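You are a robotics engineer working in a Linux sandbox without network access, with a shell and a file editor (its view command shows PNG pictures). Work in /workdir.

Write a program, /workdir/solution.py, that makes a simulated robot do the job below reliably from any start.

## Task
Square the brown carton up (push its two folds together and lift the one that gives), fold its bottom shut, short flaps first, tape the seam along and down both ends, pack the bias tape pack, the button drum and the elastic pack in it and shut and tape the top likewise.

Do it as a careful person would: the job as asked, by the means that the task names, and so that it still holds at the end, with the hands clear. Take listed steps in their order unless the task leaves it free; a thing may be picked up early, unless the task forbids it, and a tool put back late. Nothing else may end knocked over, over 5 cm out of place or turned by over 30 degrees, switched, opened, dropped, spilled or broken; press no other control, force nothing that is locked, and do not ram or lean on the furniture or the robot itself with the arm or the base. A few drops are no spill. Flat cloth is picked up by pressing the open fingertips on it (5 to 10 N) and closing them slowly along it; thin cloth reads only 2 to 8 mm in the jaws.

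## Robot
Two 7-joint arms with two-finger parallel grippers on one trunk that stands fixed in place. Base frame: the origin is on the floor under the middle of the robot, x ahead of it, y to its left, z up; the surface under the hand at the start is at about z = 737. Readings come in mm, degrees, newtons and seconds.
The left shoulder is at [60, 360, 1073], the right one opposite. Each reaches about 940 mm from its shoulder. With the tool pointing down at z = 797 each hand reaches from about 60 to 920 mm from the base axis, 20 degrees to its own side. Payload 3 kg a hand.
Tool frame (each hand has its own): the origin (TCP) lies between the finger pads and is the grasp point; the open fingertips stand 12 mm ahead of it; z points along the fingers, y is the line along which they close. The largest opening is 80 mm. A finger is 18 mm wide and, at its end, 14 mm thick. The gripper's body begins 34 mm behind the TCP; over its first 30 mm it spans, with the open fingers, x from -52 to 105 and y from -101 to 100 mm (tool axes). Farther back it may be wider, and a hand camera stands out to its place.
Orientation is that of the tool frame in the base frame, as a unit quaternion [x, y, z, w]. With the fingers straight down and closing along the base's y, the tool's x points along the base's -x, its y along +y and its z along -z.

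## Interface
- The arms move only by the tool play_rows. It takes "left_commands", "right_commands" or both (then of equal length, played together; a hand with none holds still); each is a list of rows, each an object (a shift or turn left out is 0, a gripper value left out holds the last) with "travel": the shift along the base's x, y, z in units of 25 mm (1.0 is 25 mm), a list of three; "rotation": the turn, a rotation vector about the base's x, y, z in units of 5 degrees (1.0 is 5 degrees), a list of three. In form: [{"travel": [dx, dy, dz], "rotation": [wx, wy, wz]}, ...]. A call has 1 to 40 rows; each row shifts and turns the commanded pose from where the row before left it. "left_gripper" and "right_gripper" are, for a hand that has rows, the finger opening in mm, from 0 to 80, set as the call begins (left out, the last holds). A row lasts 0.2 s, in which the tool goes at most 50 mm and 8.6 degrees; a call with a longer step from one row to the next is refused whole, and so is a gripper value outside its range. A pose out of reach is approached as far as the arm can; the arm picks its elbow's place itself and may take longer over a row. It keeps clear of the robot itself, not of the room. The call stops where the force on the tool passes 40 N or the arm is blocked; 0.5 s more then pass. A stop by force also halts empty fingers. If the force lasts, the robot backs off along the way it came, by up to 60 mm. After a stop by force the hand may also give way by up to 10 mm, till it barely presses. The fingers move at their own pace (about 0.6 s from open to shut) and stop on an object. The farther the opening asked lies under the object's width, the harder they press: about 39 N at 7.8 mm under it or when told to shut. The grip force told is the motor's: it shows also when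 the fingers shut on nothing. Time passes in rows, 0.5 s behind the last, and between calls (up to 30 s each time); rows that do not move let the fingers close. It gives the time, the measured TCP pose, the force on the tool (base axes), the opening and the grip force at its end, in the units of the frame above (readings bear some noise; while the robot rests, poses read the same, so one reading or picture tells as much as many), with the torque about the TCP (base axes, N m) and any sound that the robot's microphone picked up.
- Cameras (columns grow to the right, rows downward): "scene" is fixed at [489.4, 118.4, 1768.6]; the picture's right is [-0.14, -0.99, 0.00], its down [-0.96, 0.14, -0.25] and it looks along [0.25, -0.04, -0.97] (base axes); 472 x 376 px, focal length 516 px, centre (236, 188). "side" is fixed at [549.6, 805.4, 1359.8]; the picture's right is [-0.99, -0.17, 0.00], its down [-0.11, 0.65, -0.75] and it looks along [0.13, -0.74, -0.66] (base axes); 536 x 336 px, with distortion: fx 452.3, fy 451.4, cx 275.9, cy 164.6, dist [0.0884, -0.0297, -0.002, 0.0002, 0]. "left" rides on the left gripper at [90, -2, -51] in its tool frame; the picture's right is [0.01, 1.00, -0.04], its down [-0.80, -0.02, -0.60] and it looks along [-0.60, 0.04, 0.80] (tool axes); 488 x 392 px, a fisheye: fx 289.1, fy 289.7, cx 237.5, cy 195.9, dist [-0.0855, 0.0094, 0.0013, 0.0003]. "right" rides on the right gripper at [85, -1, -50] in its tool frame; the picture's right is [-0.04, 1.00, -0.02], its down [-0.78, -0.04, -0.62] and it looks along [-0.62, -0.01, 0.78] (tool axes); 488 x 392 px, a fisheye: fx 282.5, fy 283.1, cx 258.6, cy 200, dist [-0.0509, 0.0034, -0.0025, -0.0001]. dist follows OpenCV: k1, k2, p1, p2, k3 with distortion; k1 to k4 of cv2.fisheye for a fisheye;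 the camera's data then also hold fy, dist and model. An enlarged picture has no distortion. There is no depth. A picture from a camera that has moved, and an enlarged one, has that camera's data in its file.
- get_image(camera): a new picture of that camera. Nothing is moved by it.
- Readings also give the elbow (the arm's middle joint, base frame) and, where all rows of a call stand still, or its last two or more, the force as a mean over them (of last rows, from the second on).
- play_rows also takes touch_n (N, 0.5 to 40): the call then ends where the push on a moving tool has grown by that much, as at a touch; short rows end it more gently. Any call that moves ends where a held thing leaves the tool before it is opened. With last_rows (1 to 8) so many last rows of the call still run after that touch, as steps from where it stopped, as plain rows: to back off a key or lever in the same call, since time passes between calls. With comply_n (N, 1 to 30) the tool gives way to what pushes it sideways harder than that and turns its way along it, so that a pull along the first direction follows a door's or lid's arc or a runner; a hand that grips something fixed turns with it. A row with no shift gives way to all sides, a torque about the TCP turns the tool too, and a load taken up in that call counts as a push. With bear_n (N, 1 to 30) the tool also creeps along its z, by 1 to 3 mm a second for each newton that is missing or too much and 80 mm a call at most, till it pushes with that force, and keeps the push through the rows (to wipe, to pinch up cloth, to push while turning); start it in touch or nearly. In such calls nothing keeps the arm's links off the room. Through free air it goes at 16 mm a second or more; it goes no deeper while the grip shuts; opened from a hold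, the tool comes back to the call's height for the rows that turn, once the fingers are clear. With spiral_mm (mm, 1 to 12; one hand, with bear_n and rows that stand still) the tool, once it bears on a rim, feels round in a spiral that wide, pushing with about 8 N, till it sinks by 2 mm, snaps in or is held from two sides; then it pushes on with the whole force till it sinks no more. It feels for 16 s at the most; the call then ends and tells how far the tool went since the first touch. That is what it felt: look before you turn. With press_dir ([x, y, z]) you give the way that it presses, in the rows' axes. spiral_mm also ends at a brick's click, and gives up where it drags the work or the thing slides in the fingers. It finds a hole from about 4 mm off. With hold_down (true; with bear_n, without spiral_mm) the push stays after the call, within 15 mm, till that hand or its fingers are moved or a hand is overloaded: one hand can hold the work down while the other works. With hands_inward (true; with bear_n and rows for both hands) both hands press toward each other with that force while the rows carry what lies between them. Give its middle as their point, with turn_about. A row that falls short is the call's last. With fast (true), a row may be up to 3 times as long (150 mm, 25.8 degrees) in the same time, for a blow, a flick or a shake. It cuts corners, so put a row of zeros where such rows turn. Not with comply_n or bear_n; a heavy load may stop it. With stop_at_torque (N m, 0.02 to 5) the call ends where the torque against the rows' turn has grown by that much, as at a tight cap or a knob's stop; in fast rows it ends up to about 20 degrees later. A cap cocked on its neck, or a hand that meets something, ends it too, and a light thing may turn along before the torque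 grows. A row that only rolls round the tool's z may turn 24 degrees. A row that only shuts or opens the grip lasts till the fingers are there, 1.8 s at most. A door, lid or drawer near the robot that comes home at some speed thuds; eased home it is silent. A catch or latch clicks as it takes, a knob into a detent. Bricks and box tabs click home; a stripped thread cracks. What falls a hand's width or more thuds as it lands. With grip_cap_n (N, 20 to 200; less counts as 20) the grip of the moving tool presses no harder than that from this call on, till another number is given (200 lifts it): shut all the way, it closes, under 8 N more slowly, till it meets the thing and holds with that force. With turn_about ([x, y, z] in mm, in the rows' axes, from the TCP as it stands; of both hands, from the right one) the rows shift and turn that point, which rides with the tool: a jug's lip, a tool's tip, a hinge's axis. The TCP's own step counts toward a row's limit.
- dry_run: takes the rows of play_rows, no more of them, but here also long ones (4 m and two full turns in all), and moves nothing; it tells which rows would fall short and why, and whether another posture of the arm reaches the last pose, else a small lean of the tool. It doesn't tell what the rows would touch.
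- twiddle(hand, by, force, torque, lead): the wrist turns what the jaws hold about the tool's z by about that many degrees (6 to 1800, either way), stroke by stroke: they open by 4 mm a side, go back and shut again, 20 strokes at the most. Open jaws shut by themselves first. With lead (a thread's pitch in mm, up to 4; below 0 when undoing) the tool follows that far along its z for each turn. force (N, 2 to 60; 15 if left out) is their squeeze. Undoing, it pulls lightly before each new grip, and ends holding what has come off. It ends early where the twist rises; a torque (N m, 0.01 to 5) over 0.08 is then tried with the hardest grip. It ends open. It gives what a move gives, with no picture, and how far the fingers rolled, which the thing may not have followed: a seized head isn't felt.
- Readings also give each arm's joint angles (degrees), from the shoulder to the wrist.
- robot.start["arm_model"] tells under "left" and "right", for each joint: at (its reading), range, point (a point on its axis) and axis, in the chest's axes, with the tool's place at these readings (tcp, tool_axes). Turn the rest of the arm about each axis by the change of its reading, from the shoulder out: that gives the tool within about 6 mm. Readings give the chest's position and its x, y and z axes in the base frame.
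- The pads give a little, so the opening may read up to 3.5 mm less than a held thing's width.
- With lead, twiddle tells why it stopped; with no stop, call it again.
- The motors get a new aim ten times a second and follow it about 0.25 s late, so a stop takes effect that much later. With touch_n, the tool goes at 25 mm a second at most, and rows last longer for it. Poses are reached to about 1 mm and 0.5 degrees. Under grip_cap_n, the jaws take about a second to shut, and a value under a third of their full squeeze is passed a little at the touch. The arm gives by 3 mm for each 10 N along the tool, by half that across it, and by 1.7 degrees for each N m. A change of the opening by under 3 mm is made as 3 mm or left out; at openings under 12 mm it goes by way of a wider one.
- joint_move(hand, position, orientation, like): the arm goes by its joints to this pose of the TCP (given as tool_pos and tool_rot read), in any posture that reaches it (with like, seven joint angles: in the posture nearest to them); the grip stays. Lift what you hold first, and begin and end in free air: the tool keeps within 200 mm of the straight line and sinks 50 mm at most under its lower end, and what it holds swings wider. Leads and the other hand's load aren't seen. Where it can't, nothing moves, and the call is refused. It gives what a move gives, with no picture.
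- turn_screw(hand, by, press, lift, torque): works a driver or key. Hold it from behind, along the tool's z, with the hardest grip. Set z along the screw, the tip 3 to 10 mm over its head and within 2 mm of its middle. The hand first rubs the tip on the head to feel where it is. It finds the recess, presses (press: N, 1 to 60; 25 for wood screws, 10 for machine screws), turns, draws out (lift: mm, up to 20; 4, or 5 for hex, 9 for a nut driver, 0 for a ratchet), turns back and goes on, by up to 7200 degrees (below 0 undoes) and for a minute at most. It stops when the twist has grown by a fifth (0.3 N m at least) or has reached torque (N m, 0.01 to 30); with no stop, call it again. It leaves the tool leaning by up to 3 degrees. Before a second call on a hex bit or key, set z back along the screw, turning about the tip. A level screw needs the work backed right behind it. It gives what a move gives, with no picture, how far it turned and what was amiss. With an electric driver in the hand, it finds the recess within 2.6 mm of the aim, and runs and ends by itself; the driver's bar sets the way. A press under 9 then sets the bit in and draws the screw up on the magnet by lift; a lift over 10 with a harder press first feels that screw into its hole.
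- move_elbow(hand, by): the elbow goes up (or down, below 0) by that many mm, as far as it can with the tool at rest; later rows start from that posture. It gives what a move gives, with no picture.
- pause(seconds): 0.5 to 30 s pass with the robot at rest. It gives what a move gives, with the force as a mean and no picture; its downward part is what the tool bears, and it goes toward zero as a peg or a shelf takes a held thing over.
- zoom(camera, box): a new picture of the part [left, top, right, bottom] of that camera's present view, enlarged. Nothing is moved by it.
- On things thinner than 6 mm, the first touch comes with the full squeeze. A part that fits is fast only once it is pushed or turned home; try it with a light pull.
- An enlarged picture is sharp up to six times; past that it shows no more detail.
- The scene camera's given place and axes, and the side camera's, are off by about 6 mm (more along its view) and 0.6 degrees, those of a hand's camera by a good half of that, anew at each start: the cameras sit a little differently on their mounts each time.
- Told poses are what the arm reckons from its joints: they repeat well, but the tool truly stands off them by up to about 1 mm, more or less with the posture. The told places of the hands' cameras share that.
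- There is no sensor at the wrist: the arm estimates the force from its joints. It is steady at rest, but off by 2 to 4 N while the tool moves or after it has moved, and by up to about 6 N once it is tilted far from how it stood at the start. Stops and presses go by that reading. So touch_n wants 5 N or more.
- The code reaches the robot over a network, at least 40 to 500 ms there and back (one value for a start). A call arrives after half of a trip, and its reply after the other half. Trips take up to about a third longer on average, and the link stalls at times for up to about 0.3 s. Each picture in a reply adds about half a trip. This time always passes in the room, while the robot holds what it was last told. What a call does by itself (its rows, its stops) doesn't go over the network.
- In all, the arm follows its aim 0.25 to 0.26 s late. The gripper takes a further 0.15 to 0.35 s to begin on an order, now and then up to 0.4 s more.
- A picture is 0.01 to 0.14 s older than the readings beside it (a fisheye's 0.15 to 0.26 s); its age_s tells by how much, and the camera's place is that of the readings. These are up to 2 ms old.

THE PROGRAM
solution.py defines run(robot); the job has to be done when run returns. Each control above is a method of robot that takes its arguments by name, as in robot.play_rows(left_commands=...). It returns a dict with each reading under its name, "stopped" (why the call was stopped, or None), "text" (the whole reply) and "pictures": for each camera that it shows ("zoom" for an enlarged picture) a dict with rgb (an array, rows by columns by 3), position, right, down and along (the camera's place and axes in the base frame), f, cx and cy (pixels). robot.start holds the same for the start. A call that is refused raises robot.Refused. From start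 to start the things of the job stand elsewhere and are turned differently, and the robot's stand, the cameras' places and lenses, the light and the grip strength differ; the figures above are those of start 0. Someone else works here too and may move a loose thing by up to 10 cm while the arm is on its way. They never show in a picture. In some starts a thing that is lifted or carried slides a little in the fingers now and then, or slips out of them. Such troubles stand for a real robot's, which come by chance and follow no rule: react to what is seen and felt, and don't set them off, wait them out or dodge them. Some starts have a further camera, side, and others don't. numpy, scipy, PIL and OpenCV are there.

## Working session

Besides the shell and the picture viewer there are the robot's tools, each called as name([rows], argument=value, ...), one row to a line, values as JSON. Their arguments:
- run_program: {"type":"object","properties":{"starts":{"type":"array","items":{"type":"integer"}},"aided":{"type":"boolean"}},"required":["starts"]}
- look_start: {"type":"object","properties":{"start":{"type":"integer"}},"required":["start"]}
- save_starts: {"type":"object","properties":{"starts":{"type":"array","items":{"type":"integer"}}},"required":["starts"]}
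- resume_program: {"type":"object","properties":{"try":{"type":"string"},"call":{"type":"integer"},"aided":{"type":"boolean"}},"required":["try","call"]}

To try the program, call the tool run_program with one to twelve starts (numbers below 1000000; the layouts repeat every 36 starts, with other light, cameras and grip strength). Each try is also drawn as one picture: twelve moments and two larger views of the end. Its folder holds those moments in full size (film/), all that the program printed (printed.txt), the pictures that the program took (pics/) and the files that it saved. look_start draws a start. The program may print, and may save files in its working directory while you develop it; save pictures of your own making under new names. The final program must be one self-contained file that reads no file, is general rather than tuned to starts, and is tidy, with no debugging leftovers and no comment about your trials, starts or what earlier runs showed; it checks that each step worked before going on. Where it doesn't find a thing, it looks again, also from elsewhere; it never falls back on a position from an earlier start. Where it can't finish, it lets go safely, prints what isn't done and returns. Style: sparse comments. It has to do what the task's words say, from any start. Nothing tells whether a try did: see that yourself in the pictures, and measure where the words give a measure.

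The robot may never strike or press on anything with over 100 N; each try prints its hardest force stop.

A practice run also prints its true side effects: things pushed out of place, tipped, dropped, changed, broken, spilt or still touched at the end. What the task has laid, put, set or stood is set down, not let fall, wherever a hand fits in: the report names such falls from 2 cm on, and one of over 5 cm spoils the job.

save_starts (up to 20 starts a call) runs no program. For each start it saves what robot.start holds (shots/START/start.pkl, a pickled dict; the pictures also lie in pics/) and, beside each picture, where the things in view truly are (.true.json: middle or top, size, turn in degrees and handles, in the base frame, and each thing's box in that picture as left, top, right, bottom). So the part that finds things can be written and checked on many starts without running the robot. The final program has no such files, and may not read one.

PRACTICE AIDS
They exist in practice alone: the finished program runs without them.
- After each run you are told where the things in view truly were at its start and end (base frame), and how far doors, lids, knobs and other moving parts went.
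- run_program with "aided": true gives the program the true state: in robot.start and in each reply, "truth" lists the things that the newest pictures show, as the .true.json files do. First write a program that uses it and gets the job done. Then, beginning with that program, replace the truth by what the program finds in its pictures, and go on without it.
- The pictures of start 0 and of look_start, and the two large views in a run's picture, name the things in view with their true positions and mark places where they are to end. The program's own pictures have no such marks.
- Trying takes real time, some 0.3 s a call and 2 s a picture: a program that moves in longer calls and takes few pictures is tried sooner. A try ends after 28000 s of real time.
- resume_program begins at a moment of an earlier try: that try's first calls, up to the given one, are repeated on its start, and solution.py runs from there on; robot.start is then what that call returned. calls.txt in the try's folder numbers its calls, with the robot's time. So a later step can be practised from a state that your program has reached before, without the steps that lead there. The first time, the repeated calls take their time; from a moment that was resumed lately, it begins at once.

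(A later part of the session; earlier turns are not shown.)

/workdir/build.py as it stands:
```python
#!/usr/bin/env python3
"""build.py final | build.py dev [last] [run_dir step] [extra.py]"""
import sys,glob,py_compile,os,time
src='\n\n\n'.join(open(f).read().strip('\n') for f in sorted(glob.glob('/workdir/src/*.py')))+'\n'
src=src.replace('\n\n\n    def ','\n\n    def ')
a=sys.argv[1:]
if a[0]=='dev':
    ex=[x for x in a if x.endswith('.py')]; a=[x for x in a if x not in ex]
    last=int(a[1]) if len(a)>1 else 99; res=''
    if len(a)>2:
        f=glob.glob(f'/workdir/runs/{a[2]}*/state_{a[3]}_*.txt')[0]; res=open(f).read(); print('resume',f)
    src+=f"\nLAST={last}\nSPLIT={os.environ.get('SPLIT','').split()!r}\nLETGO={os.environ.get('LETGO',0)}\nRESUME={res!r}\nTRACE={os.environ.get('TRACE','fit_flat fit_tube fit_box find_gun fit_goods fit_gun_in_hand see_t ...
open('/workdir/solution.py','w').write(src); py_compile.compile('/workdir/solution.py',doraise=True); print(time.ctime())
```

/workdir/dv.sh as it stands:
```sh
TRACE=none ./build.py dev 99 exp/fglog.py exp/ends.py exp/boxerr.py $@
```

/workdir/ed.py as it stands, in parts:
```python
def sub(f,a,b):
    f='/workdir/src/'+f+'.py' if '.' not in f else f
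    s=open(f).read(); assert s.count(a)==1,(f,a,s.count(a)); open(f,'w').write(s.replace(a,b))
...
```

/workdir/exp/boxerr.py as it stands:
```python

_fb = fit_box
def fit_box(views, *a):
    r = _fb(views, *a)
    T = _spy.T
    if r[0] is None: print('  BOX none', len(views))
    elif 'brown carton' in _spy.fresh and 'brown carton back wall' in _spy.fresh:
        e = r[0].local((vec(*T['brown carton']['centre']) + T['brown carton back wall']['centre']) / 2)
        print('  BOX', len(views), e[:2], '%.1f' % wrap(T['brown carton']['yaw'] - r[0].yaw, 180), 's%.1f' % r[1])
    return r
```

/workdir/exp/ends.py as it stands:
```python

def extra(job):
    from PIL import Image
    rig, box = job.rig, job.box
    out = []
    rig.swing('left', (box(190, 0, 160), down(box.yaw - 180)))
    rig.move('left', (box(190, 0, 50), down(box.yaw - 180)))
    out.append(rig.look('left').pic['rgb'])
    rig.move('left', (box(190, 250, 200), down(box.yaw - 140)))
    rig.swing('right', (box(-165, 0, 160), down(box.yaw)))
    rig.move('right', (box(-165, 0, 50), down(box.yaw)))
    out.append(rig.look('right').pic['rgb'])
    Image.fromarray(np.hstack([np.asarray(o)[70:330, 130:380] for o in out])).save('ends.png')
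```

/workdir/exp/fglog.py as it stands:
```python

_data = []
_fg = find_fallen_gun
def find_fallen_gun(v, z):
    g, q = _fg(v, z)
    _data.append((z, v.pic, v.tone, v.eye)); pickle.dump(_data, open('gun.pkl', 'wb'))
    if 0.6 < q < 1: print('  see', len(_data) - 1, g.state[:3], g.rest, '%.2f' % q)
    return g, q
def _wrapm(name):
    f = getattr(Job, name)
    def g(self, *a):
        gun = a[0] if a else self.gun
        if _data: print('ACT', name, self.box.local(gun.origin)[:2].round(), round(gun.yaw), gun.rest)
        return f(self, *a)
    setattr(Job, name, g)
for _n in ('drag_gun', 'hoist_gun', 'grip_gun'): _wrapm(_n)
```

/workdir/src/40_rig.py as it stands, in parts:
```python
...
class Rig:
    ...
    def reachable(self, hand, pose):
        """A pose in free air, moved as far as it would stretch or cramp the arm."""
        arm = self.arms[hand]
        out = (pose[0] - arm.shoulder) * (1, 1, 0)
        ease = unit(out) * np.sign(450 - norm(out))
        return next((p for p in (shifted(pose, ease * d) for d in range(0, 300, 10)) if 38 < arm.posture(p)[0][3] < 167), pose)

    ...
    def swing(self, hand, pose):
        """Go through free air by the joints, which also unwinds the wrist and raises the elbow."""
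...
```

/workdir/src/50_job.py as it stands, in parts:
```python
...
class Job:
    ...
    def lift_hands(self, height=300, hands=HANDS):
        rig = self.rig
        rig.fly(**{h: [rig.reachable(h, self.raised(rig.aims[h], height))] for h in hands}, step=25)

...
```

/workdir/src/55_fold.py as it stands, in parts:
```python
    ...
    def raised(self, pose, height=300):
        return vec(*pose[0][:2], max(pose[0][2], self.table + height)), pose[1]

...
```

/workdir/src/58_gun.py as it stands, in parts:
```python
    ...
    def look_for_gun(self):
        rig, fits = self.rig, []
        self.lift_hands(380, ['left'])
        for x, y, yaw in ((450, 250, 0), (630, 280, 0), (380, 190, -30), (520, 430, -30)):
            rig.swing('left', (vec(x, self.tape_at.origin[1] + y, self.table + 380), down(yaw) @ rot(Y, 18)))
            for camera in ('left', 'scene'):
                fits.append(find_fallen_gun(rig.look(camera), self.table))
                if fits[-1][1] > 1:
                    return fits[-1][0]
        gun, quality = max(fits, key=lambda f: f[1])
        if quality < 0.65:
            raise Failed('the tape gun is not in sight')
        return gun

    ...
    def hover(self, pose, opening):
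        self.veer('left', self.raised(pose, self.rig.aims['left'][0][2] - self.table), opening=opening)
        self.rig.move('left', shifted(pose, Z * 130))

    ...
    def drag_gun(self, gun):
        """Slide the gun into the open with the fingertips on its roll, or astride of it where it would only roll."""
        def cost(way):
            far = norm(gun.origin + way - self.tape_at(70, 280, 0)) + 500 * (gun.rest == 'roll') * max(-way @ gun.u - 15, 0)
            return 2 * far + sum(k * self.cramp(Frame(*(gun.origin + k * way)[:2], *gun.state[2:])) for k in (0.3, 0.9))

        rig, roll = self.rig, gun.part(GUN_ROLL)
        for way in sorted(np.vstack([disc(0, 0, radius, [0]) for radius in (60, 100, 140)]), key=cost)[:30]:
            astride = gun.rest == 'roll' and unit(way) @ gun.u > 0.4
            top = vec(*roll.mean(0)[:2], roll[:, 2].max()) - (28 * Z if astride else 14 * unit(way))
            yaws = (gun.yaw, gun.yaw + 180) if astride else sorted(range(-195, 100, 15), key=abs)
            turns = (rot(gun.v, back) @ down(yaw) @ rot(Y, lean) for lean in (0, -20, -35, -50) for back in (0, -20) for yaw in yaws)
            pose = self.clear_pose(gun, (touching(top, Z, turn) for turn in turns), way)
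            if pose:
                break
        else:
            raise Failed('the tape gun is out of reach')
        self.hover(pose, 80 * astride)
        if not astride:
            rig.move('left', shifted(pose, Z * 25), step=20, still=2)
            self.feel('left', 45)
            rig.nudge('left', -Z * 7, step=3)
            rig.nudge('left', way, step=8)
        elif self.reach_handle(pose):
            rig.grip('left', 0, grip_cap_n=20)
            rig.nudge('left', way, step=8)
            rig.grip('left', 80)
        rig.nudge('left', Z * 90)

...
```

```bash
cd /workdir && cat > /tmp/e.py <<'E'
from ed import *
sub('58_gun', """        self.hover(pose, 80 * astride)
""", """        self.lift_hands(380, ['left'])
        rig.swing('left', rig.reachable('left', self.raised(pose, 380)))
        self.hover(pose, 80 * astride)
""")
E
PYTHONPATH=$PYTHONPATH:. python3 /tmp/e.py; cat src/55_fold.py src/65_pack.py; grep -n "LETGO" -B3 -A6 dev.py
```

```text
    def flap(self, side, along, angle, radius, off=0):
        """A point off the outer face of a flap that is turned inward by this angle, and that face's normal."""
        box = self.box
        out = {'left': -box.u, 'right': box.u, 'near': -box.v, 'far': box.v}[side]
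        crease = box(0, along, 0) + 112 * out if side in HANDS else box(along, 0, 4) + 77 * out
        normal = out * cos(angle) + Z * sin(angle)
        return crease + (Z * cos(angle) - out * sin(angle)) * radius + normal * (2 + off), normal

    def raised(self, pose, height=300):
        return vec(*pose[0][:2], max(pose[0][2], self.table + height)), pose[1]

    def pinch(self, hand):
        if not 1.5 < self.rig.grip(hand, 0, grip_cap_n=200) < 7:
            self.rig.grip(hand, 40)
            raise Failed('the fingers missed the flap')

    def fold_short_flaps(self, far_angle):
        """Fold each short flap against the other hand, and tip the far long flap over them so that they stay down."""
        rig, box = self.rig, self.box
        level, steep = aim(box.u * cos(12) - Z * sin(12), Z), aim(-Z, -box.v)

        def left(angle, radius, off=0):
            return self.flap('left', -38, angle, radius, off)[0] - level @ vec(-9, 0, 12), level

        def right(angle, radius, off=0):
            return self.flap('right', -38, angle, radius, off)[0] + box.u * 33.5 + Z * TIP, steep

        def end(angle, along=-93, off=0):
            point, normal = self.flap('far', along, angle, 58, off - 2)
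            return point, rot(normal, 10) @ aim(box.u, np.cross(box.u, normal))

        def far(angle, off=0):
            return touching(*self.flap('far', 70, angle, 44 / sin(angle), off), steep, 80)

        self.travel([self.raised(left(0, 0, 90), 320), self.raised(right(0, 0, 90), 320)])
        rig.both((left(0, 0, 40), right(0, 62, 40)), (left(0, 0, 10), right(0, 62, 12)), opening=(0, 40), step=25)
        rig.both(*((left(0, 0, 3), right(*p)) for p in ((0, 62), (15, 60), (30, 58), (45, 58), (60, 60), (75, 62), (90, 62, -5))), step=8)
        rig.move('left', left(0, 10, 14), left(0, 62, 14), step=20)
        rig.move('left', *(left(*p) for p in ((0, 62), (15, 59), (30, 56), (45, 50), (60, 42), (75, 36), (90, 33, -10))), step=8)
        rig.move('right', (box(80, -38, 19), steep), (box(35, -38, 20), steep), step=8)
        rig.grip('right', 80)
        rig.move('right', (box(0, -38, 22), steep), (box(0, -38, 12.5), steep), step=8)
        if rig.force('right')[2] > 20:
            raise Failed('the short flaps do not go down')
        rig.move('left', (box(-100, -38, 30), level), (box(-170, -38, 45), level), step=15)
        rig.move('left', end(far_angle, -140), opening=64)
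        rig.move('left', end(far_angle), step=12)
        self.pinch('left')
        rig.move('left', *map(end, np.linspace(far_angle, 60, 10)[1:]), turn=6)
        rig.move('right', (box(0, -38, 72), steep), (box(70, 42, 72), steep), far(60, 2), step=18)
        rig.move('left', end(60, off=7), opening=22, still=3)
        rig.move('left', end(60, -160, 7), step=15)
        rig.move('right', far(75), far(90), far(90, -6), step=6, still=2)
        rig.move('left', self.raised(end(0, -260)))
        if far_angle:
            self.press_far_flap(-92)
        rig.move('right', (box(70, 36, 60), steep), (box(95, 36, 104), steep), step=20)
        self.take_near_flap()

    def on_far_flap(self, along, radius, off):
        box = self.box
        return touching(*self.flap('far', along, 90, radius, off), aim(box.u * 0.14 - box.v * sin(35) - Z * cos(35), -box.u))

    def press_far_flap(self, along):
        rig, on, start = self.rig, self.on_far_flap, max(along - 35, -92)
        rig.swing('left', self.raised(on(along - 78, 0, 0)))
        rig.move('left', on(start - 18, 20, 95), on(start, 28, 78), opening=0)
        rig.move('left', on(along, 45, -6), step=4)

    def take_near_flap(self):
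        turn = aim(-Z, self.box.u)
        self.rig.move('right', (self.box(78, -77, 106), turn), opening=44)
        self.rig.move('right', (self.box(78, -77, 66), turn), step=10)
        self.pinch('right')

    def tow(self, goal, hands=('right',)):
        """Slide the carton to another place by the flap that the right hand holds."""
        start, end = self.box.state, goal.at(self.box.origin[2]).state
        end[2] = start[2] + wrap(end[2] - start[2])
        frames = [Frame(*s) for s in np.linspace(start, end, 9)[1:]]
        held = {h: (self.box.local(self.rig.aims[h][0]), self.box.axes.T @ self.rig.aims[h][1]) for h in hands}
        self.rig.go(**{h: [(f.place(pos), f.axes @ turn) for f in frames] for h, (pos, turn) in held.items()}, turn=6.5)
        if self.rig.width('right') < 1.5:
            raise Slipped('the flap slipped from the fingers')
        self.box = frames[-1]

    def fold_long_flaps(self, far_held):
        """Turn the carton lengthwise and shut it; the right hand stays on the seam."""
        self.tow(self.tape_at, HANDS if far_held else ['right'])
        rig, box = self.rig, self.box
        aslant = unit(box.u - box.v)

        def near(angle, off=0):
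            turn = aim(-aslant * sin(30) - Z * cos(30), aslant)
            return touching(*self.flap('near', 17, angle, 58 - angle / 9, off), turn, 80, -box.v)

        if far_held:
            rig.move('left', self.on_far_flap(-92, 45, 3), self.on_far_flap(-40, 45, 3), self.on_far_flap(-42, 45, -7), step=6)
        else:
            self.press_far_flap(-42)
        rig.grip('right', 80)
        rig.move('right', near(0, 15))
        rig.move('right', *map(near, range(0, 81, 20)), near(90, -9), step=8)
        if rig.pose('right')[0][2] > near(90, 6)[0][2]:
            raise Failed('the long flaps do not lie flat')
        rig.nudge('left', 40 * (box.v + Z), step=15)

    def shove(self, goal):
        """Push the shut carton away along its seam, as far as a goal."""
        rig, box = self.rig, self.box
        way = box.local(goal.origin)[0]
        if way < 20:
            return

        def behind(u, w):
            return box(u - 123, 0, w), down(box.yaw)

        rig.go([(self.within_reach('left', box(way, 300, 130)), rig.aims['left'][1])], [behind(-22, 110), behind(-22, 45)], opening=80)
        rig.move('right', behind(-22, -14), behind(way, -14), behind(way - 12, -14), step=9)
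        rig.move('right', behind(way - 12, 110))
        rig.raise_elbow('right')
        self.box = box.ahead(way)

    def turn_over(self):
        """Tip the carton over twice between both hands, end over end."""
        self.shove(self.turn_at)
        self.see_box(self.box, self.box.yaw)
        rig, start, foot = self.rig, self.box.at(self.table), self.turn_at.at(self.table)

        def clamp(u, w, roll, gap=-6, pitch=0, at=foot):
            turns = [rot(at.u, s * pitch) @ aim(-s * at.v, rot(at.v, roll) @ Z) for s in (1, -1)]
            return [touching(at(u, s * (79 + gap), w), s * at.v, turn, 50) for s, turn in zip((1, -1), turns)]

        self.travel(clamp(0, 300, -35, 90, at=start))
        rig.both(clamp(-45, 210, -35, 25, at=start), clamp(-45, 135, -35, 18, at=start), opening=50, step=30)
        self.squeeze(clamp(-45, 135, -35, at=start))
        rig.both(clamp(-45, 222, -35, at=start), clamp(25, 222, 55), clamp(25, 172, 55), step=18)
        rig.both(clamp(25, 158, 55), step=3)
        rig.both(clamp(25, 159, 55, 20), step=8)
        rig.both(clamp(-20, 159, -17, 20), clamp(-20, 159, -90, 20))
        self.squeeze(clamp(-20, 159, -90))
        rig.both(clamp(-20, 198, -90), clamp(45, 198, 0), clamp(45, 150, 0), clamp(45, 104, 0, pitch=14), step=18)
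        rig.both(clamp(45, 87, 0, pitch=14), step=3)
        rig.both(clamp(45, 89, 0, 15, 14), step=8)
        rig.both(clamp(45, 200, 0, 30, 14), clamp(0, 300, 0, 90, 14))
        self.see_box(foot.at(self.table + RIM_UPRIGHT), foot.yaw)

    def open_wide(self):
        """Bend the far flap outward to let the hand's camera by, and turn the carton crosswise for packing."""
        rig, box = self.rig, self.box

        def inside(angle, off=0, radius=58):
            point, normal = self.flap('far', -25, -angle, radius, -4 - off)
            return touching(point, -normal, aim(-box.v * sin(10) - Z * cos(10), box.v))

        rig.move('right', self.raised((box(78, -77, 0), aim(-Z, box.u)), 260))
        self.take_near_flap()
        rig.move('left', inside(0, 10, 150), inside(0, 10, 95), opening=60)
        rig.move('left', inside(0, 10), *map(inside, (20, 45, 70, 90, 110, 130, 110, 90, 70)), inside(60, 10, 100), step=9)
        rig.move('left', self.raised((self.fold_at(-235, 0, 0), down(-90))))
        self.tow(self.fold_at)
        rig.grip('right', 40)
        self.lift_hands()
        self.see_box(self.box, 0)
    def see_goods(self, name, views, near, within, least=0.25):
        """Look for one of the goods on the table near a place; notes it and gives its fit if that is good enough."""
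        region = (np.linalg.norm((PLAN - near)[..., :2], axis=2) < within) & (self.bench.inset(PLAN) > 25) & (self.in_carton(PLAN) < 14)
        spot = spot_goods(views[-1], name, self.table, region)
        quality, *found = (0,) if spot is None else fit_goods(views, name, spot, name in self.tumbled)
        if quality <= least:
            return 0
        self.goods[name] = found
        return quality

    def over_carton(self):
        return self.box.at(self.table)(0, 10, 330), down(0) @ rot(Y, 22)

    def find_goods(self, name):
        """Find one of the goods and those still to be packed after it; gives the picture that shows it."""
        rig = self.rig
        for pose in ((vec(475, -240, self.table + 340), down(25)), self.over_carton(),
                     (vec(560, -180, self.table + 330), down(60)), (vec(400, -60, self.table + 380), down(-30) @ rot(Y, 15))):
            self.veer('right', pose)
            view = rig.look('right')
            if (name in self.goods and self.see_goods(name, [view], self.goods[name][0].origin, 140, 0.33)
                    or self.see_goods(name, [view], rig.arms['right'].shoulder, 890)):
                for other in list(GOODS)[list(GOODS).index(name) + 1:]:
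                    self.see_goods(other, [view], self.goods[name][0].origin, 230)
                return view
            self.tumbled.add(name)
        raise Failed(f'the {name} is not in sight')

    def goods_grasp(self, name):
        """The best pose that the right arm can take on one of the goods, its opening, the width that it holds and its lean."""
        foot, shape = self.goods[name]
        length, width, height = np.ptp(shape, axis=0)
        others = np.vstack([f.place(patch(*np.sort(s, 0)[[0, -1], :2].T.ravel()) if len(s) == 8 else s)
                            for n, (f, s) in self.goods.items() if n != name] + [-1000 * X])
        away, ahead = unit((foot.origin - self.tape_at.origin) * Y), min(length - width, 25) * 0.72 * (length > 55)
        holds = [(yaw, 0, width, 0) for yaw in range(0, 360, 15)]  # turn, shift ahead, width, cost
        if length > width + 5:
            holds = [(yaw + twist, ahead * (twist == 0), width, 2 * abs(twist)) for yaw in (0, 180) for twist in (0, -12, 12, -24, 24)]
            holds += [(yaw, min(width / 2 - 12, 10), length, 50 + 6 * max(length - 70, 0)) for yaw in (-90, 90)]
        choices = []
        for (yaw, shift, span, cost), lean, cant in itertools.product(holds, (PACK_LEAN, 20, 33), (0, -8, 8, -16, 16)):
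            at = Frame(*foot.origin[:2], foot.yaw + yaw, foot.origin[2])
            point, turn = at(shift, 0, height + 1 - lean / 8), rot(at.u, cant) @ aim(at.u * sin(lean) - Z * cos(lean), at.u)
            opening, near = min(span + 20 + cost / 4, 80), abs((others - point) @ at.axes)
            tight = np.clip(np.minimum(22 - near[:, 0], opening / 2 + 20 - near[:, 1]), 0, 15).max() + self.intrusion((point, turn))
            low = abs(at.v @ away) * max(8 - cant * np.sign(at.v @ away), 0)
            if foot.origin[2] < self.table + 5:
                low = 3 * self.clash((point, turn))
            low += sum(60 * ramp(norm(rotvec(turn @ other.T)), 20, 0) for other in self.blocked)
            cost += 9 * tight + 3 * low + abs(cant) + 8 * (lean - PACK_LEAN) - 6 * at.u[0]
            choices.append((cost, (point, turn), opening, span, lean))
        for _, pose, *rest in sorted(choices, key=lambda c: c[0]):
            postures = (self.rig.arms['right'].posture(shifted(pose, Z * up)) for up in (0, 60))
            if all(margin > 9 and abs(joints[6] + 45) < 122 for joints, margin in postures):
                return pose, *rest
        raise Failed(f'the {name} is out of reach')

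    def pick(self, name, far_view):
        """Grip one of the goods and lift it; gives the hand's lean and where the hand is on it."""
        rig = self.rig
        for _ in range(4):
            before = self.goods[name][0].origin
            pose, opening, *_ = self.goods_grasp(name)
            self.veer('right', self.raised(pose, 240), opening=opening)
            best = 0
            for aside, up in ((0, 105), (90, 170), (-90, 170)):
                if best < 0.5:
                    self.veer('right', shifted(pose, pose[1][:, 1] * aside + Z * up))
                    views = [far_view] * (name in self.tumbled) + [rig.look('right')]
                    best = self.see_goods(name, views, before, 200, max(best, 0.3)) or best
            if not best:
                raise Failed(f'the {name} is no longer there')
            fine, opening, span, lean = self.goods_grasp(name)
            if norm(self.goods[name][0].origin - before) < 20:
                break
        self.veer('right', shifted(fine, Z * 90), opening=opening)
        rig.move('right', shifted(fine, Z * 32), step=20, still=1)
        if rig.move('right', fine, step=4, touch_n=9) and rig.pose('right')[0][2] > fine[0][2] + 4:
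            self.blocked.append(fine[1])
            raise Failed(f'the hand met something above the {name}')
        (foot, shape), at = self.goods[name], rig.pose('right')[0]
        if abs(rig.grip('right', 0, grip_cap_n=20) + 1.5 - span) > 8:
            rig.grip('right', opening)
            raise Failed(f'the fingers missed the {name}')
        self.taken_at = rig.pose('right')
        self.lift_hands(200 + np.ptp(shape[:, 2]), ['right'])
        return lean, norm((at - foot.origin)[:2]), at[2] - foot.origin[2]

    def set_down(self, pose, above, early=17):
        """Lower what the right hand holds from this far above a pose until it stands, at most so early, and let go."""
        rig = self.rig
        self.veer('right', self.raised(pose, rig.aims['right'][0][2] - self.table), step=35)
        rig.move('right', shifted(pose, Z * above), step=25, still=1)
        for push in (8, 10):
            if rig.width('right') < 15:
                raise Slipped('the hand is empty')
            if rig.pose('right')[0][2] > pose[0][2] + 14:
                rig.move('right', shifted(pose, -Z * 3), step=5, touch_n=push)
        if rig.pose('right')[0][2] > pose[0][2] + early:
            raise Failed('the hand met something on its way down')
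        rig.grip('right', rig.width('right') + 14)
        self.taken_at = None
        self.lift_hands(230, ['right'])

    def put_back(self):
        self.lift_hands(250, ['right'])
        if self.taken_at and self.rig.width('right') > 15:
            self.set_down(self.taken_at, 40)
        self.taken_at = None

    def pack(self, name):
        self.blocked = []
        for _ in range(8):
            try:
                if self.stow(name):
                    self.goods.pop(name, None)
                    return self.see_box(self.box, 0)
            except Failed as trouble:
                print(f'Packing the {name} stopped:', trouble)
                if isinstance(trouble, Slipped) or 'missed' in str(trouble):
                    self.tumbled.add(name)
                self.put_back()
                self.see_box(self.box, 0)
        raise Failed(f'the {name} could not be packed')

    def stow(self, name):
        """Put one of the goods into the carton, or first nearer if it is far; tells whether it is in."""
        box = self.box.at(self.table)
        if name in self.tumbled:
            self.veer('right', self.over_carton())
            if seen_inside(self.rig.look('right'), name, box):
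                return True
        lean, ahead, height = self.pick(name, self.find_goods(name))
        if lean > PACK_LEAN:
            foot, (pos, turn) = self.goods[name][0], self.taken_at
            spot = self.bench.spot(np.vstack([disc(0, 0, radius, [0]) for radius in (40, 100)]), Frame(520, -220, 0, self.table),
                                   block(range(380, 641, 20), np.arange(-420, box.origin[1] - 240, 20), [0]), 70)
            self.set_down((pos + spot.origin - foot.origin, turn), 40)
            return False
        v, floor = PLACES[name]
        self.set_down((box(0, max(v + ahead, -6), floor + height), aim(box.v * sin(lean) - Z * cos(lean), box.v)),
                      185 - floor, 95 - floor - height)
        return True

    def let_go(self):
        """Lay down what the hands hold and take them clear."""
        rig = self.rig
        chores = [self.give_up_gun] if self.hold else []
        chores += [self.put_back] if self.taken_at else []
        for chore in (*chores, *(lambda h=h: rig.grip(h, max(rig.width(h), 40)) for h in HANDS), lambda: self.lift_hands(340)):
            try:
                chore()
            except (Failed, rig.robot.Refused) as trouble:
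                print('While letting go:', trouble)
103-        except Exception as e:
104-            print('FAILED', i, name, repr(e), _spy.truth(), ' < '.join('%s:%d' % (f.name, f.lineno) for f in traceback.extract_tb(e.__traceback__)[:0:-1]))
105-            for c in ('scene', 'left', 'right'): _spy.get_image(camera=c)
106:            if LETGO: job.let_go()
107-            return
108-        print('done', i, name, _spy.truth(), _show([job.lay_at, job.fold_at, job.tape_at]) if i == 0 else '')
109-        open('state_%d_%d.txt' % (i + 1, _spy.n), 'w').write(base64.b64encode(zlib.compress(pickle.dumps((i + 1, _spy.n, _pack(job))))).decode())
110-    try:
111-        if 'extra' in globals(): extra(job)
112-    except Exception: print(repr(sys.exc_info()[1]), [(f.name, f.lineno) for f in traceback.extract_tb(sys.exc_info()[2])])
```

```bash
cd /workdir && cp -r src src_v3 && LETGO=1 bash dv.sh
```

```text
Tue Jan  5 00:38:37 2027
```

run_program(starts=[100,102,104,105,106,107,108,110,111,113,114,115], aided=true)

```text
start 100: the program ran to its end; ended at 940 s after 386 calls; force stops 0; side effects: none; picture: runs/100_start100/film.png
truly, at the start (base frame, mm): bias tape pack middle [636.0, -186.0, 760.0], turned -177.0 degrees; brown carton inside top [662.0, 283.0, 812.0], turned -179.0 degrees; button drum middle [685.0, -76.0, 760.0], turned 127.0 degrees; elastic pack middle [756.0, -171.0, 759.0], turned 103.0 degrees; brown carton front bottom flap middle [662.0, 327.0, 735.0], turned to 0.0 degrees (shut 90.0, open 0.0); brown carton left bottom flap middle [697.0, 324.0, 742.0], turned to 0.0 degrees (shut 90.0, open 0.0); brown carton left wall middle [698.0, 239.0, 742.0], turned to 2.0 degrees (shut 90.0, open 0.0); brown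 carton back wall middle [513.0, 237.0, 744.0], turned to 178.0 degrees (shut 90.0, open 0.0); brown carton back bottom flap middle [512.0, 326.0, 744.0], turned to 0.0 degrees (shut 90.0, open 0.0); order board middle [673.0, -158.0, 739.0], turned -152.0 degrees; brown carton right bottom flap middle [477.0, 322.0, 738.0], turned to -0.0 degrees (shut 90.0, open 0.0); brown carton left top flap middle [699.0, 154.0, 742.0], turned to 0.0 degrees (shut 90.0, open 0.0); brown carton front top flap middle [664.0, 150.0, 735.0], turned to 0.0 degrees (shut 90.0, open 0.0); brown carton back top flap middle [514.0, 148.0, 744.0], turned to 0.0 degrees (shut 90.0, open 0.0); brown carton right top flap middle [479.0, 152.0, 738.0], turned to -0.0 degrees (shut 90.0, open 0.0); small yellow t-shirt middle [599.0, -433.0, 784.0], its own corners (two of the hem, then the upper outer ends) [[600.0, -512.0, 754.0], [595.0, -439.0, 754.0], [700.0, -388.0, 754.0], [520.0, -484.0, 754.0]], the middle of its top edge [626.0, -349.0, 758.0], 20% lying open
truly, at the end (base frame, mm): brown carton middle [406.0, -19.0, 786.0], turned -166.0 degrees; bias tape pack middle [385.0, 34.0, 752.0], turned -76.0 degrees; brown carton inside top [388.0, 55.0, 741.0], turned -166.0 degrees; button drum middle [372.0, 97.0, 752.0], turned -39.0 degrees; elastic pack middle [387.0, 36.0, 781.0], turned -76.0 degrees; brown carton right top flap middle [313.0, 39.0, 833.0], turned to 89.9 degrees (shut 90.0, open 0.0); brown carton right wall middle [276.0, 28.0, 786.0], turned to 87.4 degrees (shut 90.0, open 0.0); brown carton right bottom flap middle [313.0, 39.0, 739.0], turned to 89.7 degrees (shut 90.0, open 0.0); brown carton back top flap middle [372.0, 91.0, 836.0], turned to 90.2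 degrees (shut 90.0, open 0.0); brown carton front top flap middle [397.0, 18.0, 836.0], turned to 90.3 degrees (shut 90.0, open 0.0); brown carton back wall middle [363.0, 129.0, 786.0], turned to 92.6 degrees (shut 90.0, open 0.0); brown carton back bottom flap middle [372.0, 91.0, 735.0], turned to 90.0 degrees (shut 90.0, open 0.0); brown carton front bottom flap middle [397.0, 18.0, 735.0], turned to 90.0 degrees (shut 90.0, open 0.0); brown carton left top flap middle [457.0, 70.0, 833.0], turned to 89.9 degrees (shut 90.0, open 0.0); brown carton left bottom flap middle [457.0, 70.0, 739.0], turned to 89.7 degrees (shut 90.0, open 0.0); brown carton left wall middle [493.0, 81.0, 786.0], turned to 87.4 degrees (shut 90.0, open 0.0)
truly, parts that move: brown carton front bottom flap turns from 90 (shut) to 0 (open) degrees: 0 at the start, 0 to 90.3 on the way, 90 at the end; brown carton left bottom flap turns from 90 (shut) to 0 (open) degrees: 0 at the start, 0 to 99.7 on the way, 89.7 at the end; brown carton left wall turns from 90 (shut) to 0 (open) degrees: 2 at the start, 2 to 89.8 on the way, 87.4 at the end; brown carton back wall turns from 90 (shut) to 0 (open) degrees: 178 at the start, 90.2 to 178 on the way, 92.6 at the end; brown carton back bottom flap turns from 90 (shut) to 0 (open) degrees: 0 at the start, 0 to 90.3 on the way, 90 at the end; brown carton right bottom flap turns from 90 (shut) to 0 (open) degrees: -0 at the start, -0 to 90.1 on the way, 89.7 at the end; brown carton left top flap turns from 90 (shut) to 0 (open) degrees: 0 at the start, 0 to 90.7 on the way, 89.9 at the end; brown carton front top flap turns from 90 (shut) to 0 (open) degrees: 0 at the start, -2.8 to 90.3 on the way, 90.3 at the end

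start 102: the program ran to its end; ended at 847 s after 371 calls; force stops 0; side effects: none; picture: runs/100_start102/film.png
truly, at the start (base frame, mm): brown carton middle [697.0, 199.0, 747.0], turned -103.0 degrees; bias tape pack middle [671.0, -254.0, 771.0], turned -35.0 degrees; brown carton inside top [653.0, 209.0, 824.0], turned -103.0 degrees; button drum middle [598.0, -179.0, 771.0], turned 90.0 degrees; elastic pack middle [730.0, -205.0, 770.0], turned 116.0 degrees; small yellow t-shirt middle [672.0, -465.0, 798.0], its own corners (two of the hem, then the upper outer ends) [[678.0, -545.0, 767.0], [668.0, -473.0, 767.0], [769.0, -414.0, 767.0], [596.0, -522.0, 767.0]], the middle of its top edge [693.0, -381.0, 771.0], 20% lying open; order board middle [678.0, -231.0, 751.0], turned -85.0 degrees; brown carton left bottom flap middle [622.0, 252.0, 754.0], turned to 0.0 degrees (shut 90.0, open 0.0); brown carton front bottom flap middle [610.0, 219.0, 747.0], turned to 0.0 degrees (shut 90.0, open 0.0); dark willow basket middle [681.0, -468.0, 784.0], turned 1.0 degrees; brown carton back bottom flap middle [577.0, 73.0, 756.0], turned to 0.0 degrees (shut 90.0, open 0.0); brown carton left wall middle [705.0, 233.0, 754.0], turned to 2.0 degrees (shut 90.0, open 0.0); brown carton right bottom flap middle [573.0, 38.0, 750.0], turned to -0.0 degrees (shut 90.0, open 0.0); brown carton back wall middle [663.0, 53.0, 756.0], turned to 178.0 degrees (shut 90.0, open 0.0); brown carton right wall middle [656.0, 19.0, 750.0], turned to 2.0 degrees (shut 90.0, open 0.0); brown carton left top flap middle [787.0, 215.0, 754.0], turned to 0.0 degrees (shut 90.0, open 0.0)
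truly, at the end (base frame, mm): brown carton middle [405.0, -18.0, 798.0], turned -166.0 degrees; bias tape pack middle [387.0, 34.0, 764.0], turned 105.0 degrees; brown carton inside top [387.0, 57.0, 753.0], turned -166.0 degrees; button drum middle [375.0, 99.0, 764.0], turned -76.0 degrees; elastic pack middle [388.0, 37.0, 794.0], turned -75.0 degrees; brown carton right top flap middle [311.0, 40.0, 845.0], turned to 89.9 degrees (shut 90.0, open 0.0); brown carton right wall middle [275.0, 30.0, 798.0], turned to 87.5 degrees (shut 90.0, open 0.0); brown carton back top flap middle [371.0, 93.0, 848.0], turned to 90.1 degrees (shut 90.0, open 0.0); brown carton front top flap middle [396.0, 20.0, 848.0], turned to 90.2 degrees (shut 90.0, open 0.0); brown carton back wall middle [362.0, 130.0, 798.0], turned to 92.5 degrees (shut 90.0, open 0.0); brown carton back bottom flap middle [371.0, 93.0, 747.0], turned to 90.0 degrees (shut 90.0, open 0.0); brown carton front bottom flap middle [396.0, 20.0, 747.0], turned to 90.0 degrees (shut 90.0, open 0.0); brown carton left top flap middle [455.0, 72.0, 845.0], turned to 89.8 degrees (shut 90.0, open 0.0); brown carton left bottom flap middle [455.0, 72.0, 751.0], turned to 89.7 degrees (shut 90.0, open 0.0); brown carton left wall middle [492.0, 83.0, 798.0], turned to 87.5 degrees (shut 90.0, open 0.0); red tape gun middle [799.0, 420.0, 774.0], turned -3.0 degrees
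truly, parts that move: brown carton left bottom flap turns from 90 (shut) to 0 (open) degrees: 0 at the start, 0 to 99.8 on the way, 89.7 at the end; brown carton front bottom flap turns from 90 (shut) to 0 (open) degrees: 0 at the start, -0.1 to 90.3 on the way, 90 at the end; brown carton back bottom flap turns from 90 (shut) to 0 (open) degrees: 0 at the start, 0 to 90.3 on the way, 90 at the end; brown carton left wall turns from 90 (shut) to 0 (open) degrees: 2 at the start, 2 to 91.1 on the way, 87.5 at the end; brown carton right bottom flap turns from 90 (shut) to 0 (open) degrees: -0 at the start, -0 to 90.7 on the way, 89.7 at the end; brown carton back wall turns from 90 (shut) to 0 (open) degrees: 178 at the start, 88.9 to 178 on the way, 92.5 at the end; brown carton right wall turns from 90 (shut) to 0 (open) degrees: 2 at the start, 2 to 91.1 on the way, 87.5 at the end; brown carton left top flap turns from 90 (shut) to 0 (open) degrees: 0 at the start, 0 to 90.3 on the way, 89.8 at the end

start 104: the program ran to its end; ended at 875 s after 393 calls; force stops 0; side effects: none; picture: runs/100_start104/film.png
truly, at the start (base frame, mm): brown carton middle [680.0, 265.0, 742.0], turned -70.0 degrees; bias tape pack middle [689.0, -136.0, 767.0], turned 177.0 degrees; brown carton inside top [638.0, 250.0, 819.0], turned -70.0 degrees; button drum middle [741.0, -231.0, 767.0], turned 164.0 degrees; elastic pack middle [639.0, -205.0, 766.0], turned -64.0 degrees; brown carton left bottom flap middle [588.0, 269.0, 749.0], turned to 0.0 degrees (shut 90.0, open 0.0); brown carton left wall middle [668.0, 298.0, 749.0], turned to 2.0 degrees (shut 90.0, open 0.0); brown carton front bottom flap middle [597.0, 235.0, 742.0],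 turned to 0.0 degrees (shut 90.0, open 0.0); brown carton left top flap middle [748.0, 326.0, 749.0], turned to 0.0 degrees (shut 90.0, open 0.0); red tape gun middle [684.0, 489.0, 769.0], turned 10.0 degrees; brown carton front top flap middle [764.0, 295.0, 742.0], turned to 0.0 degrees (shut 90.0, open 0.0); order board middle [684.0, -179.0, 746.0], turned 84.0 degrees; brown carton back bottom flap middle [647.0, 94.0, 751.0], turned to 0.0 degrees (shut 90.0, open 0.0); brown carton back wall middle [731.0, 124.0, 751.0], turned to 178.0 degrees (shut 90.0, open 0.0); brown carton back top flap middle [814.0, 153.0, 751.0], turned to 0.0 degrees (shut 90.0, open 0.0)
truly, at the end (base frame, mm): brown carton middle [429.0, -13.0, 793.0], turned -166.0 degrees; bias tape pack middle [412.0, 35.0, 759.0], turned -76.0 degrees; brown carton inside top [410.0, 61.0, 748.0], turned -166.0 degrees; button drum middle [398.0, 99.0, 760.0], turned 3.0 degrees; elastic pack middle [412.0, 38.0, 788.0], turned 103.0 degrees; brown carton right top flap middle [335.0, 44.0, 840.0], turned to 89.9 degrees (shut 90.0, open 0.0); brown carton right wall middle [299.0, 33.0, 793.0], turned to 87.4 degrees (shut 90.0, open 0.0); brown carton back top flap middle [395.0, 97.0, 843.0], turned to 90.2 degrees (shut 90.0, open 0.0); brown carton front top flap middle [420.0, 24.0, 843.0], turned to 90.2 degrees (shut 90.0, open 0.0); brown carton back wall middle [385.0, 134.0, 793.0], turned to 92.6 degrees (shut 90.0, open 0.0); brown carton back bottom flap middle [395.0, 97.0, 742.0], turned to 90.0 degrees (shut 90.0, open 0.0); brown carton front bottom flap middle [420.0, 24.0, 742.0], turned to 90.0 degrees (shut 90.0, open 0.0); brown carton left top flap middle [479.0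, 77.0, 840.0], turned to 89.9 degrees (shut 90.0, open 0.0); brown carton left bottom flap middle [479.0, 77.0, 746.0], turned to 89.7 degrees (shut 90.0, open 0.0); brown carton left wall middle [516.0, 88.0, 793.0], turned to 87.4 degrees (shut 90.0, open 0.0); red tape gun middle [684.0, 488.0, 769.0], turned 11.0 degrees
truly, parts that move: brown carton left bottom flap turns from 90 (shut) to 0 (open) degrees: 0 at the start, 0 to 99.7 on the way, 89.7 at the end; brown carton left wall turns from 90 (shut) to 0 (open) degrees: 2 at the start, 2 to 90.4 on the way, 87.4 at the end; brown carton front bottom flap turns from 90 (shut) to 0 (open) degrees: 0 at the start, -0.2 to 90.3 on the way, 90 at the end; brown carton left top flap turns from 90 (shut) to 0 (open) degrees: 0 at the start, 0 to 90.3 on the way, 89.9 at the end; brown carton front top flap turns from 90 (shut) to 0 (open) degrees: 0 at the start, -3.1 to 90.3 on the way, 90.2 at the end; brown carton back bottom flap turns from 90 (shut) to 0 (open) degrees: 0 at the start, -0.1 to 90.3 on the way, 90 at the end; brown carton back wall turns from 90 (shut) to 0 (open) degrees: 178 at the start, 89.6 to 178 on the way, 92.6 at the end; brown carton back top flap turns from 90 (shut) to 0 (open) degrees: 0 at the start, -97.2 to 90.3 on the way, 90.2 at the end

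start 105: the program ran to its end; ended at 831 s after 381 calls; force stops 0; side effects: none; picture: runs/100_start105/film.png
truly, at the start (base frame, mm): brown carton middle [665.0, 112.0, 750.0], turned -99.0 degrees; bias tape pack middle [628.0, -272.0, 774.0], turned 76.0 degrees; brown carton inside top [621.0, 119.0, 827.0], turned -99.0 degrees; button drum middle [577.0, -207.0, 773.0], turned 52.0 degrees; elastic pack middle [707.0, -229.0, 773.0], turned -104.0 degrees; order board middle [640.0, -252.0, 753.0], turned -101.0 degrees; brown carton left bottom flap middle [587.0, 160.0, 756.0], turned to 0.0 degrees (shut 90.0, open 0.0); brown carton front bottom flap middle [577.0, 126.0, 750.0], turned to 0.0 degrees (shut 90.0, open 0.0); brown carton right bottom flap middle [552.0, -57.0, 752.0], turned to -0.0 degrees (shut 90.0, open 0.0); brown carton left wall middle [671.0, 147.0, 756.0], turned to 2.0 degrees (shut 90.0, open 0.0); brown carton right wall middle [636.0, -71.0, 752.0], turned to 2.0 degrees (shut 90.0, open 0.0); brown carton back bottom flap middle [554.0, -22.0, 759.0], turned to 0.0 degrees (shut 90.0, open 0.0); small yellow t-shirt middle [761.0, -485.0, 799.0], its own corners (two of the hem, then the upper outer ends) [[779.0, -562.0, 769.0], [758.0, -493.0, 769.0], [849.0, -420.0, 769.0], [695.0, -553.0, 769.0]], the middle of its top edge [769.0, -398.0, 773.0], 20% lying open; brown carton back wall middle [641.0, -36.0, 759.0], turned to 178.0 degrees (shut 90.0, open 0.0)
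truly, at the end (base frame, mm): brown carton middle [408.0, -15.0, 801.0], turned -168.0 degrees; bias tape pack middle [394.0, 35.0, 767.0], turned -78.0 degrees; brown carton inside top [392.0, 60.0, 756.0], turned -168.0 degrees; button drum middle [382.0, 99.0, 766.0], turned -117.0 degrees; elastic pack middle [393.0, 39.0, 796.0], turned 101.0 degrees; brown carton right top flap middle [316.0, 45.0, 847.0], turned to 89.9 degrees (shut 90.0, open 0.0); brown carton right wall middle [279.0, 36.0, 801.0], turned to 87.4 degrees (shut 90.0, open 0.0); brown carton back top flap middle [377.0, 96.0, 851.0], turned to 90.2 degrees (shut 90.0, open 0.0); brown carton front top flap middle [400.0, 22.0, 851.0], turned to 90.2 degrees (shut 90.0, open 0.0); brown carton back wall middle [369.0, 134.0, 801.0], turned to 92.6 degrees (shut 90.0, open 0.0); brown carton back bottom flap middle [377.0, 96.0, 750.0], turned to 90.0 degrees (shut 90.0, open 0.0); brown carton front bottom flap middle [400.0, 22.0, 750.0], turned to 90.0 degrees (shut 90.0, open 0.0); brown carton left top flap middle [461.0, 73.0, 847.0], turned to 89.9 degrees (shut 90.0, open 0.0); brown carton left bottom flap middle [461.0, 73.0, 754.0], turned to 89.7 degrees (shut 90.0, open 0.0); brown carton left wall middle [498.0, 83.0, 801.0], turned to 87.4 degrees (shut 90.0, open 0.0); red tape gun middle [734.0, 430.0, 777.0], turned 0.0 degrees
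truly, parts that move: brown carton left bottom flap turns from 90 (shut) to 0 (open) degrees: 0 at the start, 0 to 99.8 on the way, 89.7 at the end; brown carton front bottom flap turns from 90 (shut) to 0 (open) degrees: 0 at the start, -0.2 to 90.3 on the way, 90 at the end; brown carton right bottom flap turns from 90 (shut) to 0 (open) degrees: -0 at the start, -0 to 91 on the way, 89.7 at the end; brown carton left wall turns from 90 (shut) to 0 (open) degrees: 2 at the start, 2 to 90.2 on the way, 87.4 at the end; brown carton right wall turns from 90 (shut) to 0 (open) degrees: 2 at the start, 2 to 90.2 on the way, 87.4 at the end; brown carton back bottom flap turns from 90 (shut) to 0 (open) degrees: 0 at the start, -0.5 to 90.3 on the way, 90 at the end; brown carton back wall turns from 90 (shut) to 0 (open) degrees: 178 at the start, 89.8 to 178 on the way, 92.6 at the end; brown carton back top flap turns from 90 (shut) to 0 (open) degrees: 0 at the start, -96.7 to 90.3 on the way, 90.2 at the end

start 106: the program ran to its end; ended at 813 s after 374 calls; force stops 0; side effects: none; picture: runs/100_start106/film.png
truly, at the start (base frame, mm): brown carton middle [667.0, 230.0, 750.0], turned -105.0 degrees; bias tape pack middle [673.0, -102.0, 775.0], turned -65.0 degrees; brown carton inside top [624.0, 241.0, 827.0], turned -105.0 degrees; button drum middle [702.0, -200.0, 777.0], turned -168.0 degrees; elastic pack middle [616.0, -209.0, 774.0], turned -46.0 degrees; brown carton left bottom flap middle [594.0, 285.0, 757.0], turned to 0.0 degrees (shut 90.0, open 0.0); brown carton front bottom flap middle [581.0, 252.0, 750.0], turned to 0.0 degrees (shut 90.0, open 0.0); order board middle [673.0, -150.0, 755.0], turned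 91.0 degrees; brown carton back bottom flap middle [543.0, 107.0, 760.0], turned to 0.0 degrees (shut 90.0, open 0.0); brown carton left wall middle [676.0, 264.0, 757.0], turned to 2.0 degrees (shut 90.0, open 0.0); brown carton right bottom flap middle [538.0, 72.0, 753.0], turned to -0.0 degrees (shut 90.0, open 0.0); small yellow t-shirt middle [740.0, -381.0, 802.0], its own corners (two of the hem, then the upper outer ends) [[745.0, -460.0, 771.0], [736.0, -388.0, 771.0], [838.0, -332.0, 771.0], [664.0, -437.0, 771.0]], the middle of its top edge [763.0, -297.0, 775.0], 21% lying open; brown carton right wall middle [620.0, 50.0, 753.0], turned to 2.0 degrees (shut 90.0, open 0.0); brown carton back wall middle [629.0, 85.0, 760.0], turned to 178.0 degrees (shut 90.0, open 0.0)
truly, at the end (base frame, mm): brown carton middle [433.0, -6.0, 801.0], turned -168.0 degrees; bias tape pack middle [415.0, 47.0, 767.0], turned 103.0 degrees; brown carton inside top [417.0, 69.0, 757.0], turned -168.0 degrees; button drum middle [402.0, 110.0, 769.0], turned -66.0 degrees; elastic pack middle [417.0, 49.0, 795.0], turned 103.0 degrees; brown carton right top flap middle [341.0, 54.0, 848.0], turned to 89.9 degrees (shut 90.0, open 0.0); brown carton right wall middle [304.0, 44.0, 801.0], turned to 87.5 degrees (shut 90.0, open 0.0); brown carton back top flap middle [402.0, 105.0, 852.0], turned to 90.2 degrees (shut 90.0, open 0.0); brown carton front top flap middle [425.0, 31.0, 852.0], turned to 90.2 degrees (shut 90.0, open 0.0); brown carton back wall middle [394.0, 142.0, 801.0], turned to 92.5 degrees (shut 90.0, open 0.0); brown carton back bottom flap middle [402.0, 105.0, 750.0], turned to 90.0 degrees (shut 90.0, open 0.0); brown carton front bottom flap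 middle [425.0, 31.0, 750.0], turned to 90.0 degrees (shut 90.0, open 0.0); brown carton left top flap middle [486.0, 82.0, 848.0], turned to 89.9 degrees (shut 90.0, open 0.0); brown carton left bottom flap middle [486.0, 82.0, 754.0], turned to 89.7 degrees (shut 90.0, open 0.0); brown carton left wall middle [523.0, 92.0, 801.0], turned to 87.5 degrees (shut 90.0, open 0.0); red tape gun middle [797.0, 533.0, 778.0], turned 6.0 degrees
truly, parts that move: brown carton left bottom flap turns from 90 (shut) to 0 (open) degrees: 0 at the start, 0 to 99.9 on the way, 89.7 at the end; brown carton front bottom flap turns from 90 (shut) to 0 (open) degrees: 0 at the start, -0.5 to 90.3 on the way, 90 at the end; brown carton back bottom flap turns from 90 (shut) to 0 (open) degrees: 0 at the start, 0 to 90.3 on the way, 90 at the end; brown carton left wall turns from 90 (shut) to 0 (open) degrees: 2 at the start, 2 to 90.8 on the way, 87.5 at the end; brown carton right bottom flap turns from 90 (shut) to 0 (open) degrees: -0 at the start, -0 to 90.4 on the way, 89.7 at the end; brown carton right wall turns from 90 (shut) to 0 (open) degrees: 2 at the start, 2 to 90.8 on the way, 87.5 at the end; brown carton back wall turns from 90 (shut) to 0 (open) degrees: 178 at the start, 89.2 to 178 on the way, 92.5 at the end; brown carton back top flap turns from 90 (shut) to 0 (open) degrees: 0 at the start, -94.3 to 90.3 on the way, 90.2 at the end

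start 107: the program ran to its end; ended at 795 s after 375 calls; force stops 0; side effects: none; picture: runs/100_start107/film.png
truly, at the start (base frame, mm): bias tape pack middle [593.0, -146.0, 774.0], turned -47.0 degrees; brown carton inside top [537.0, 236.0, 826.0], turned -130.0 degrees; button drum middle [655.0, -81.0, 776.0], turned -161.0 degrees; elastic pack middle [696.0, -181.0, 773.0], turned 86.0 degrees; brown carton front bottom flap middle [503.0, 264.0, 750.0], turned to 0.0 degrees (shut 90.0, open 0.0); brown carton back bottom flap middle [406.0, 150.0, 759.0], turned to 0.0 degrees (shut 90.0, open 0.0); brown carton left bottom flap middle [529.0, 289.0, 756.0], turned to 0.0 degrees (shut 90.0, open 0.0); brown carton back wall middle [474.0, 93.0, 759.0], turned to 178.0 degrees (shut 90.0, open 0.0); brown carton left wall middle [593.0, 234.0, 756.0], turned to 2.0 degrees (shut 90.0, open 0.0); brown carton right bottom flap middle [386.0, 121.0, 752.0], turned to -0.0 degrees (shut 90.0, open 0.0); brown carton right wall middle [451.0, 66.0, 752.0], turned to 2.0 degrees (shut 90.0, open 0.0); order board middle [629.0, -144.0, 753.0], turned -161.0 degrees; brown carton left top flap middle [658.0, 179.0, 756.0], turned to 0.0 degrees (shut 90.0, open 0.0); brown carton front top flap middle [638.0, 149.0, 750.0], turned to 0.0 degrees (shut 90.0, open 0.0); brown carton back top flap middle [542.0, 35.0, 759.0], turned to 0.0 degrees (shut 90.0, open 0.0); small yellow t-shirt middle [639.0, -408.0, 799.0], its own corners (two of the hem, then the upper outer ends) [[663.0, -483.0, 769.0], [637.0, -415.0, 769.0], [723.0, -336.0, 769.0], [578.0, -480.0, 769.0]], the middle of its top edge [641.0, -320.0, 773.0], 20%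 lying open
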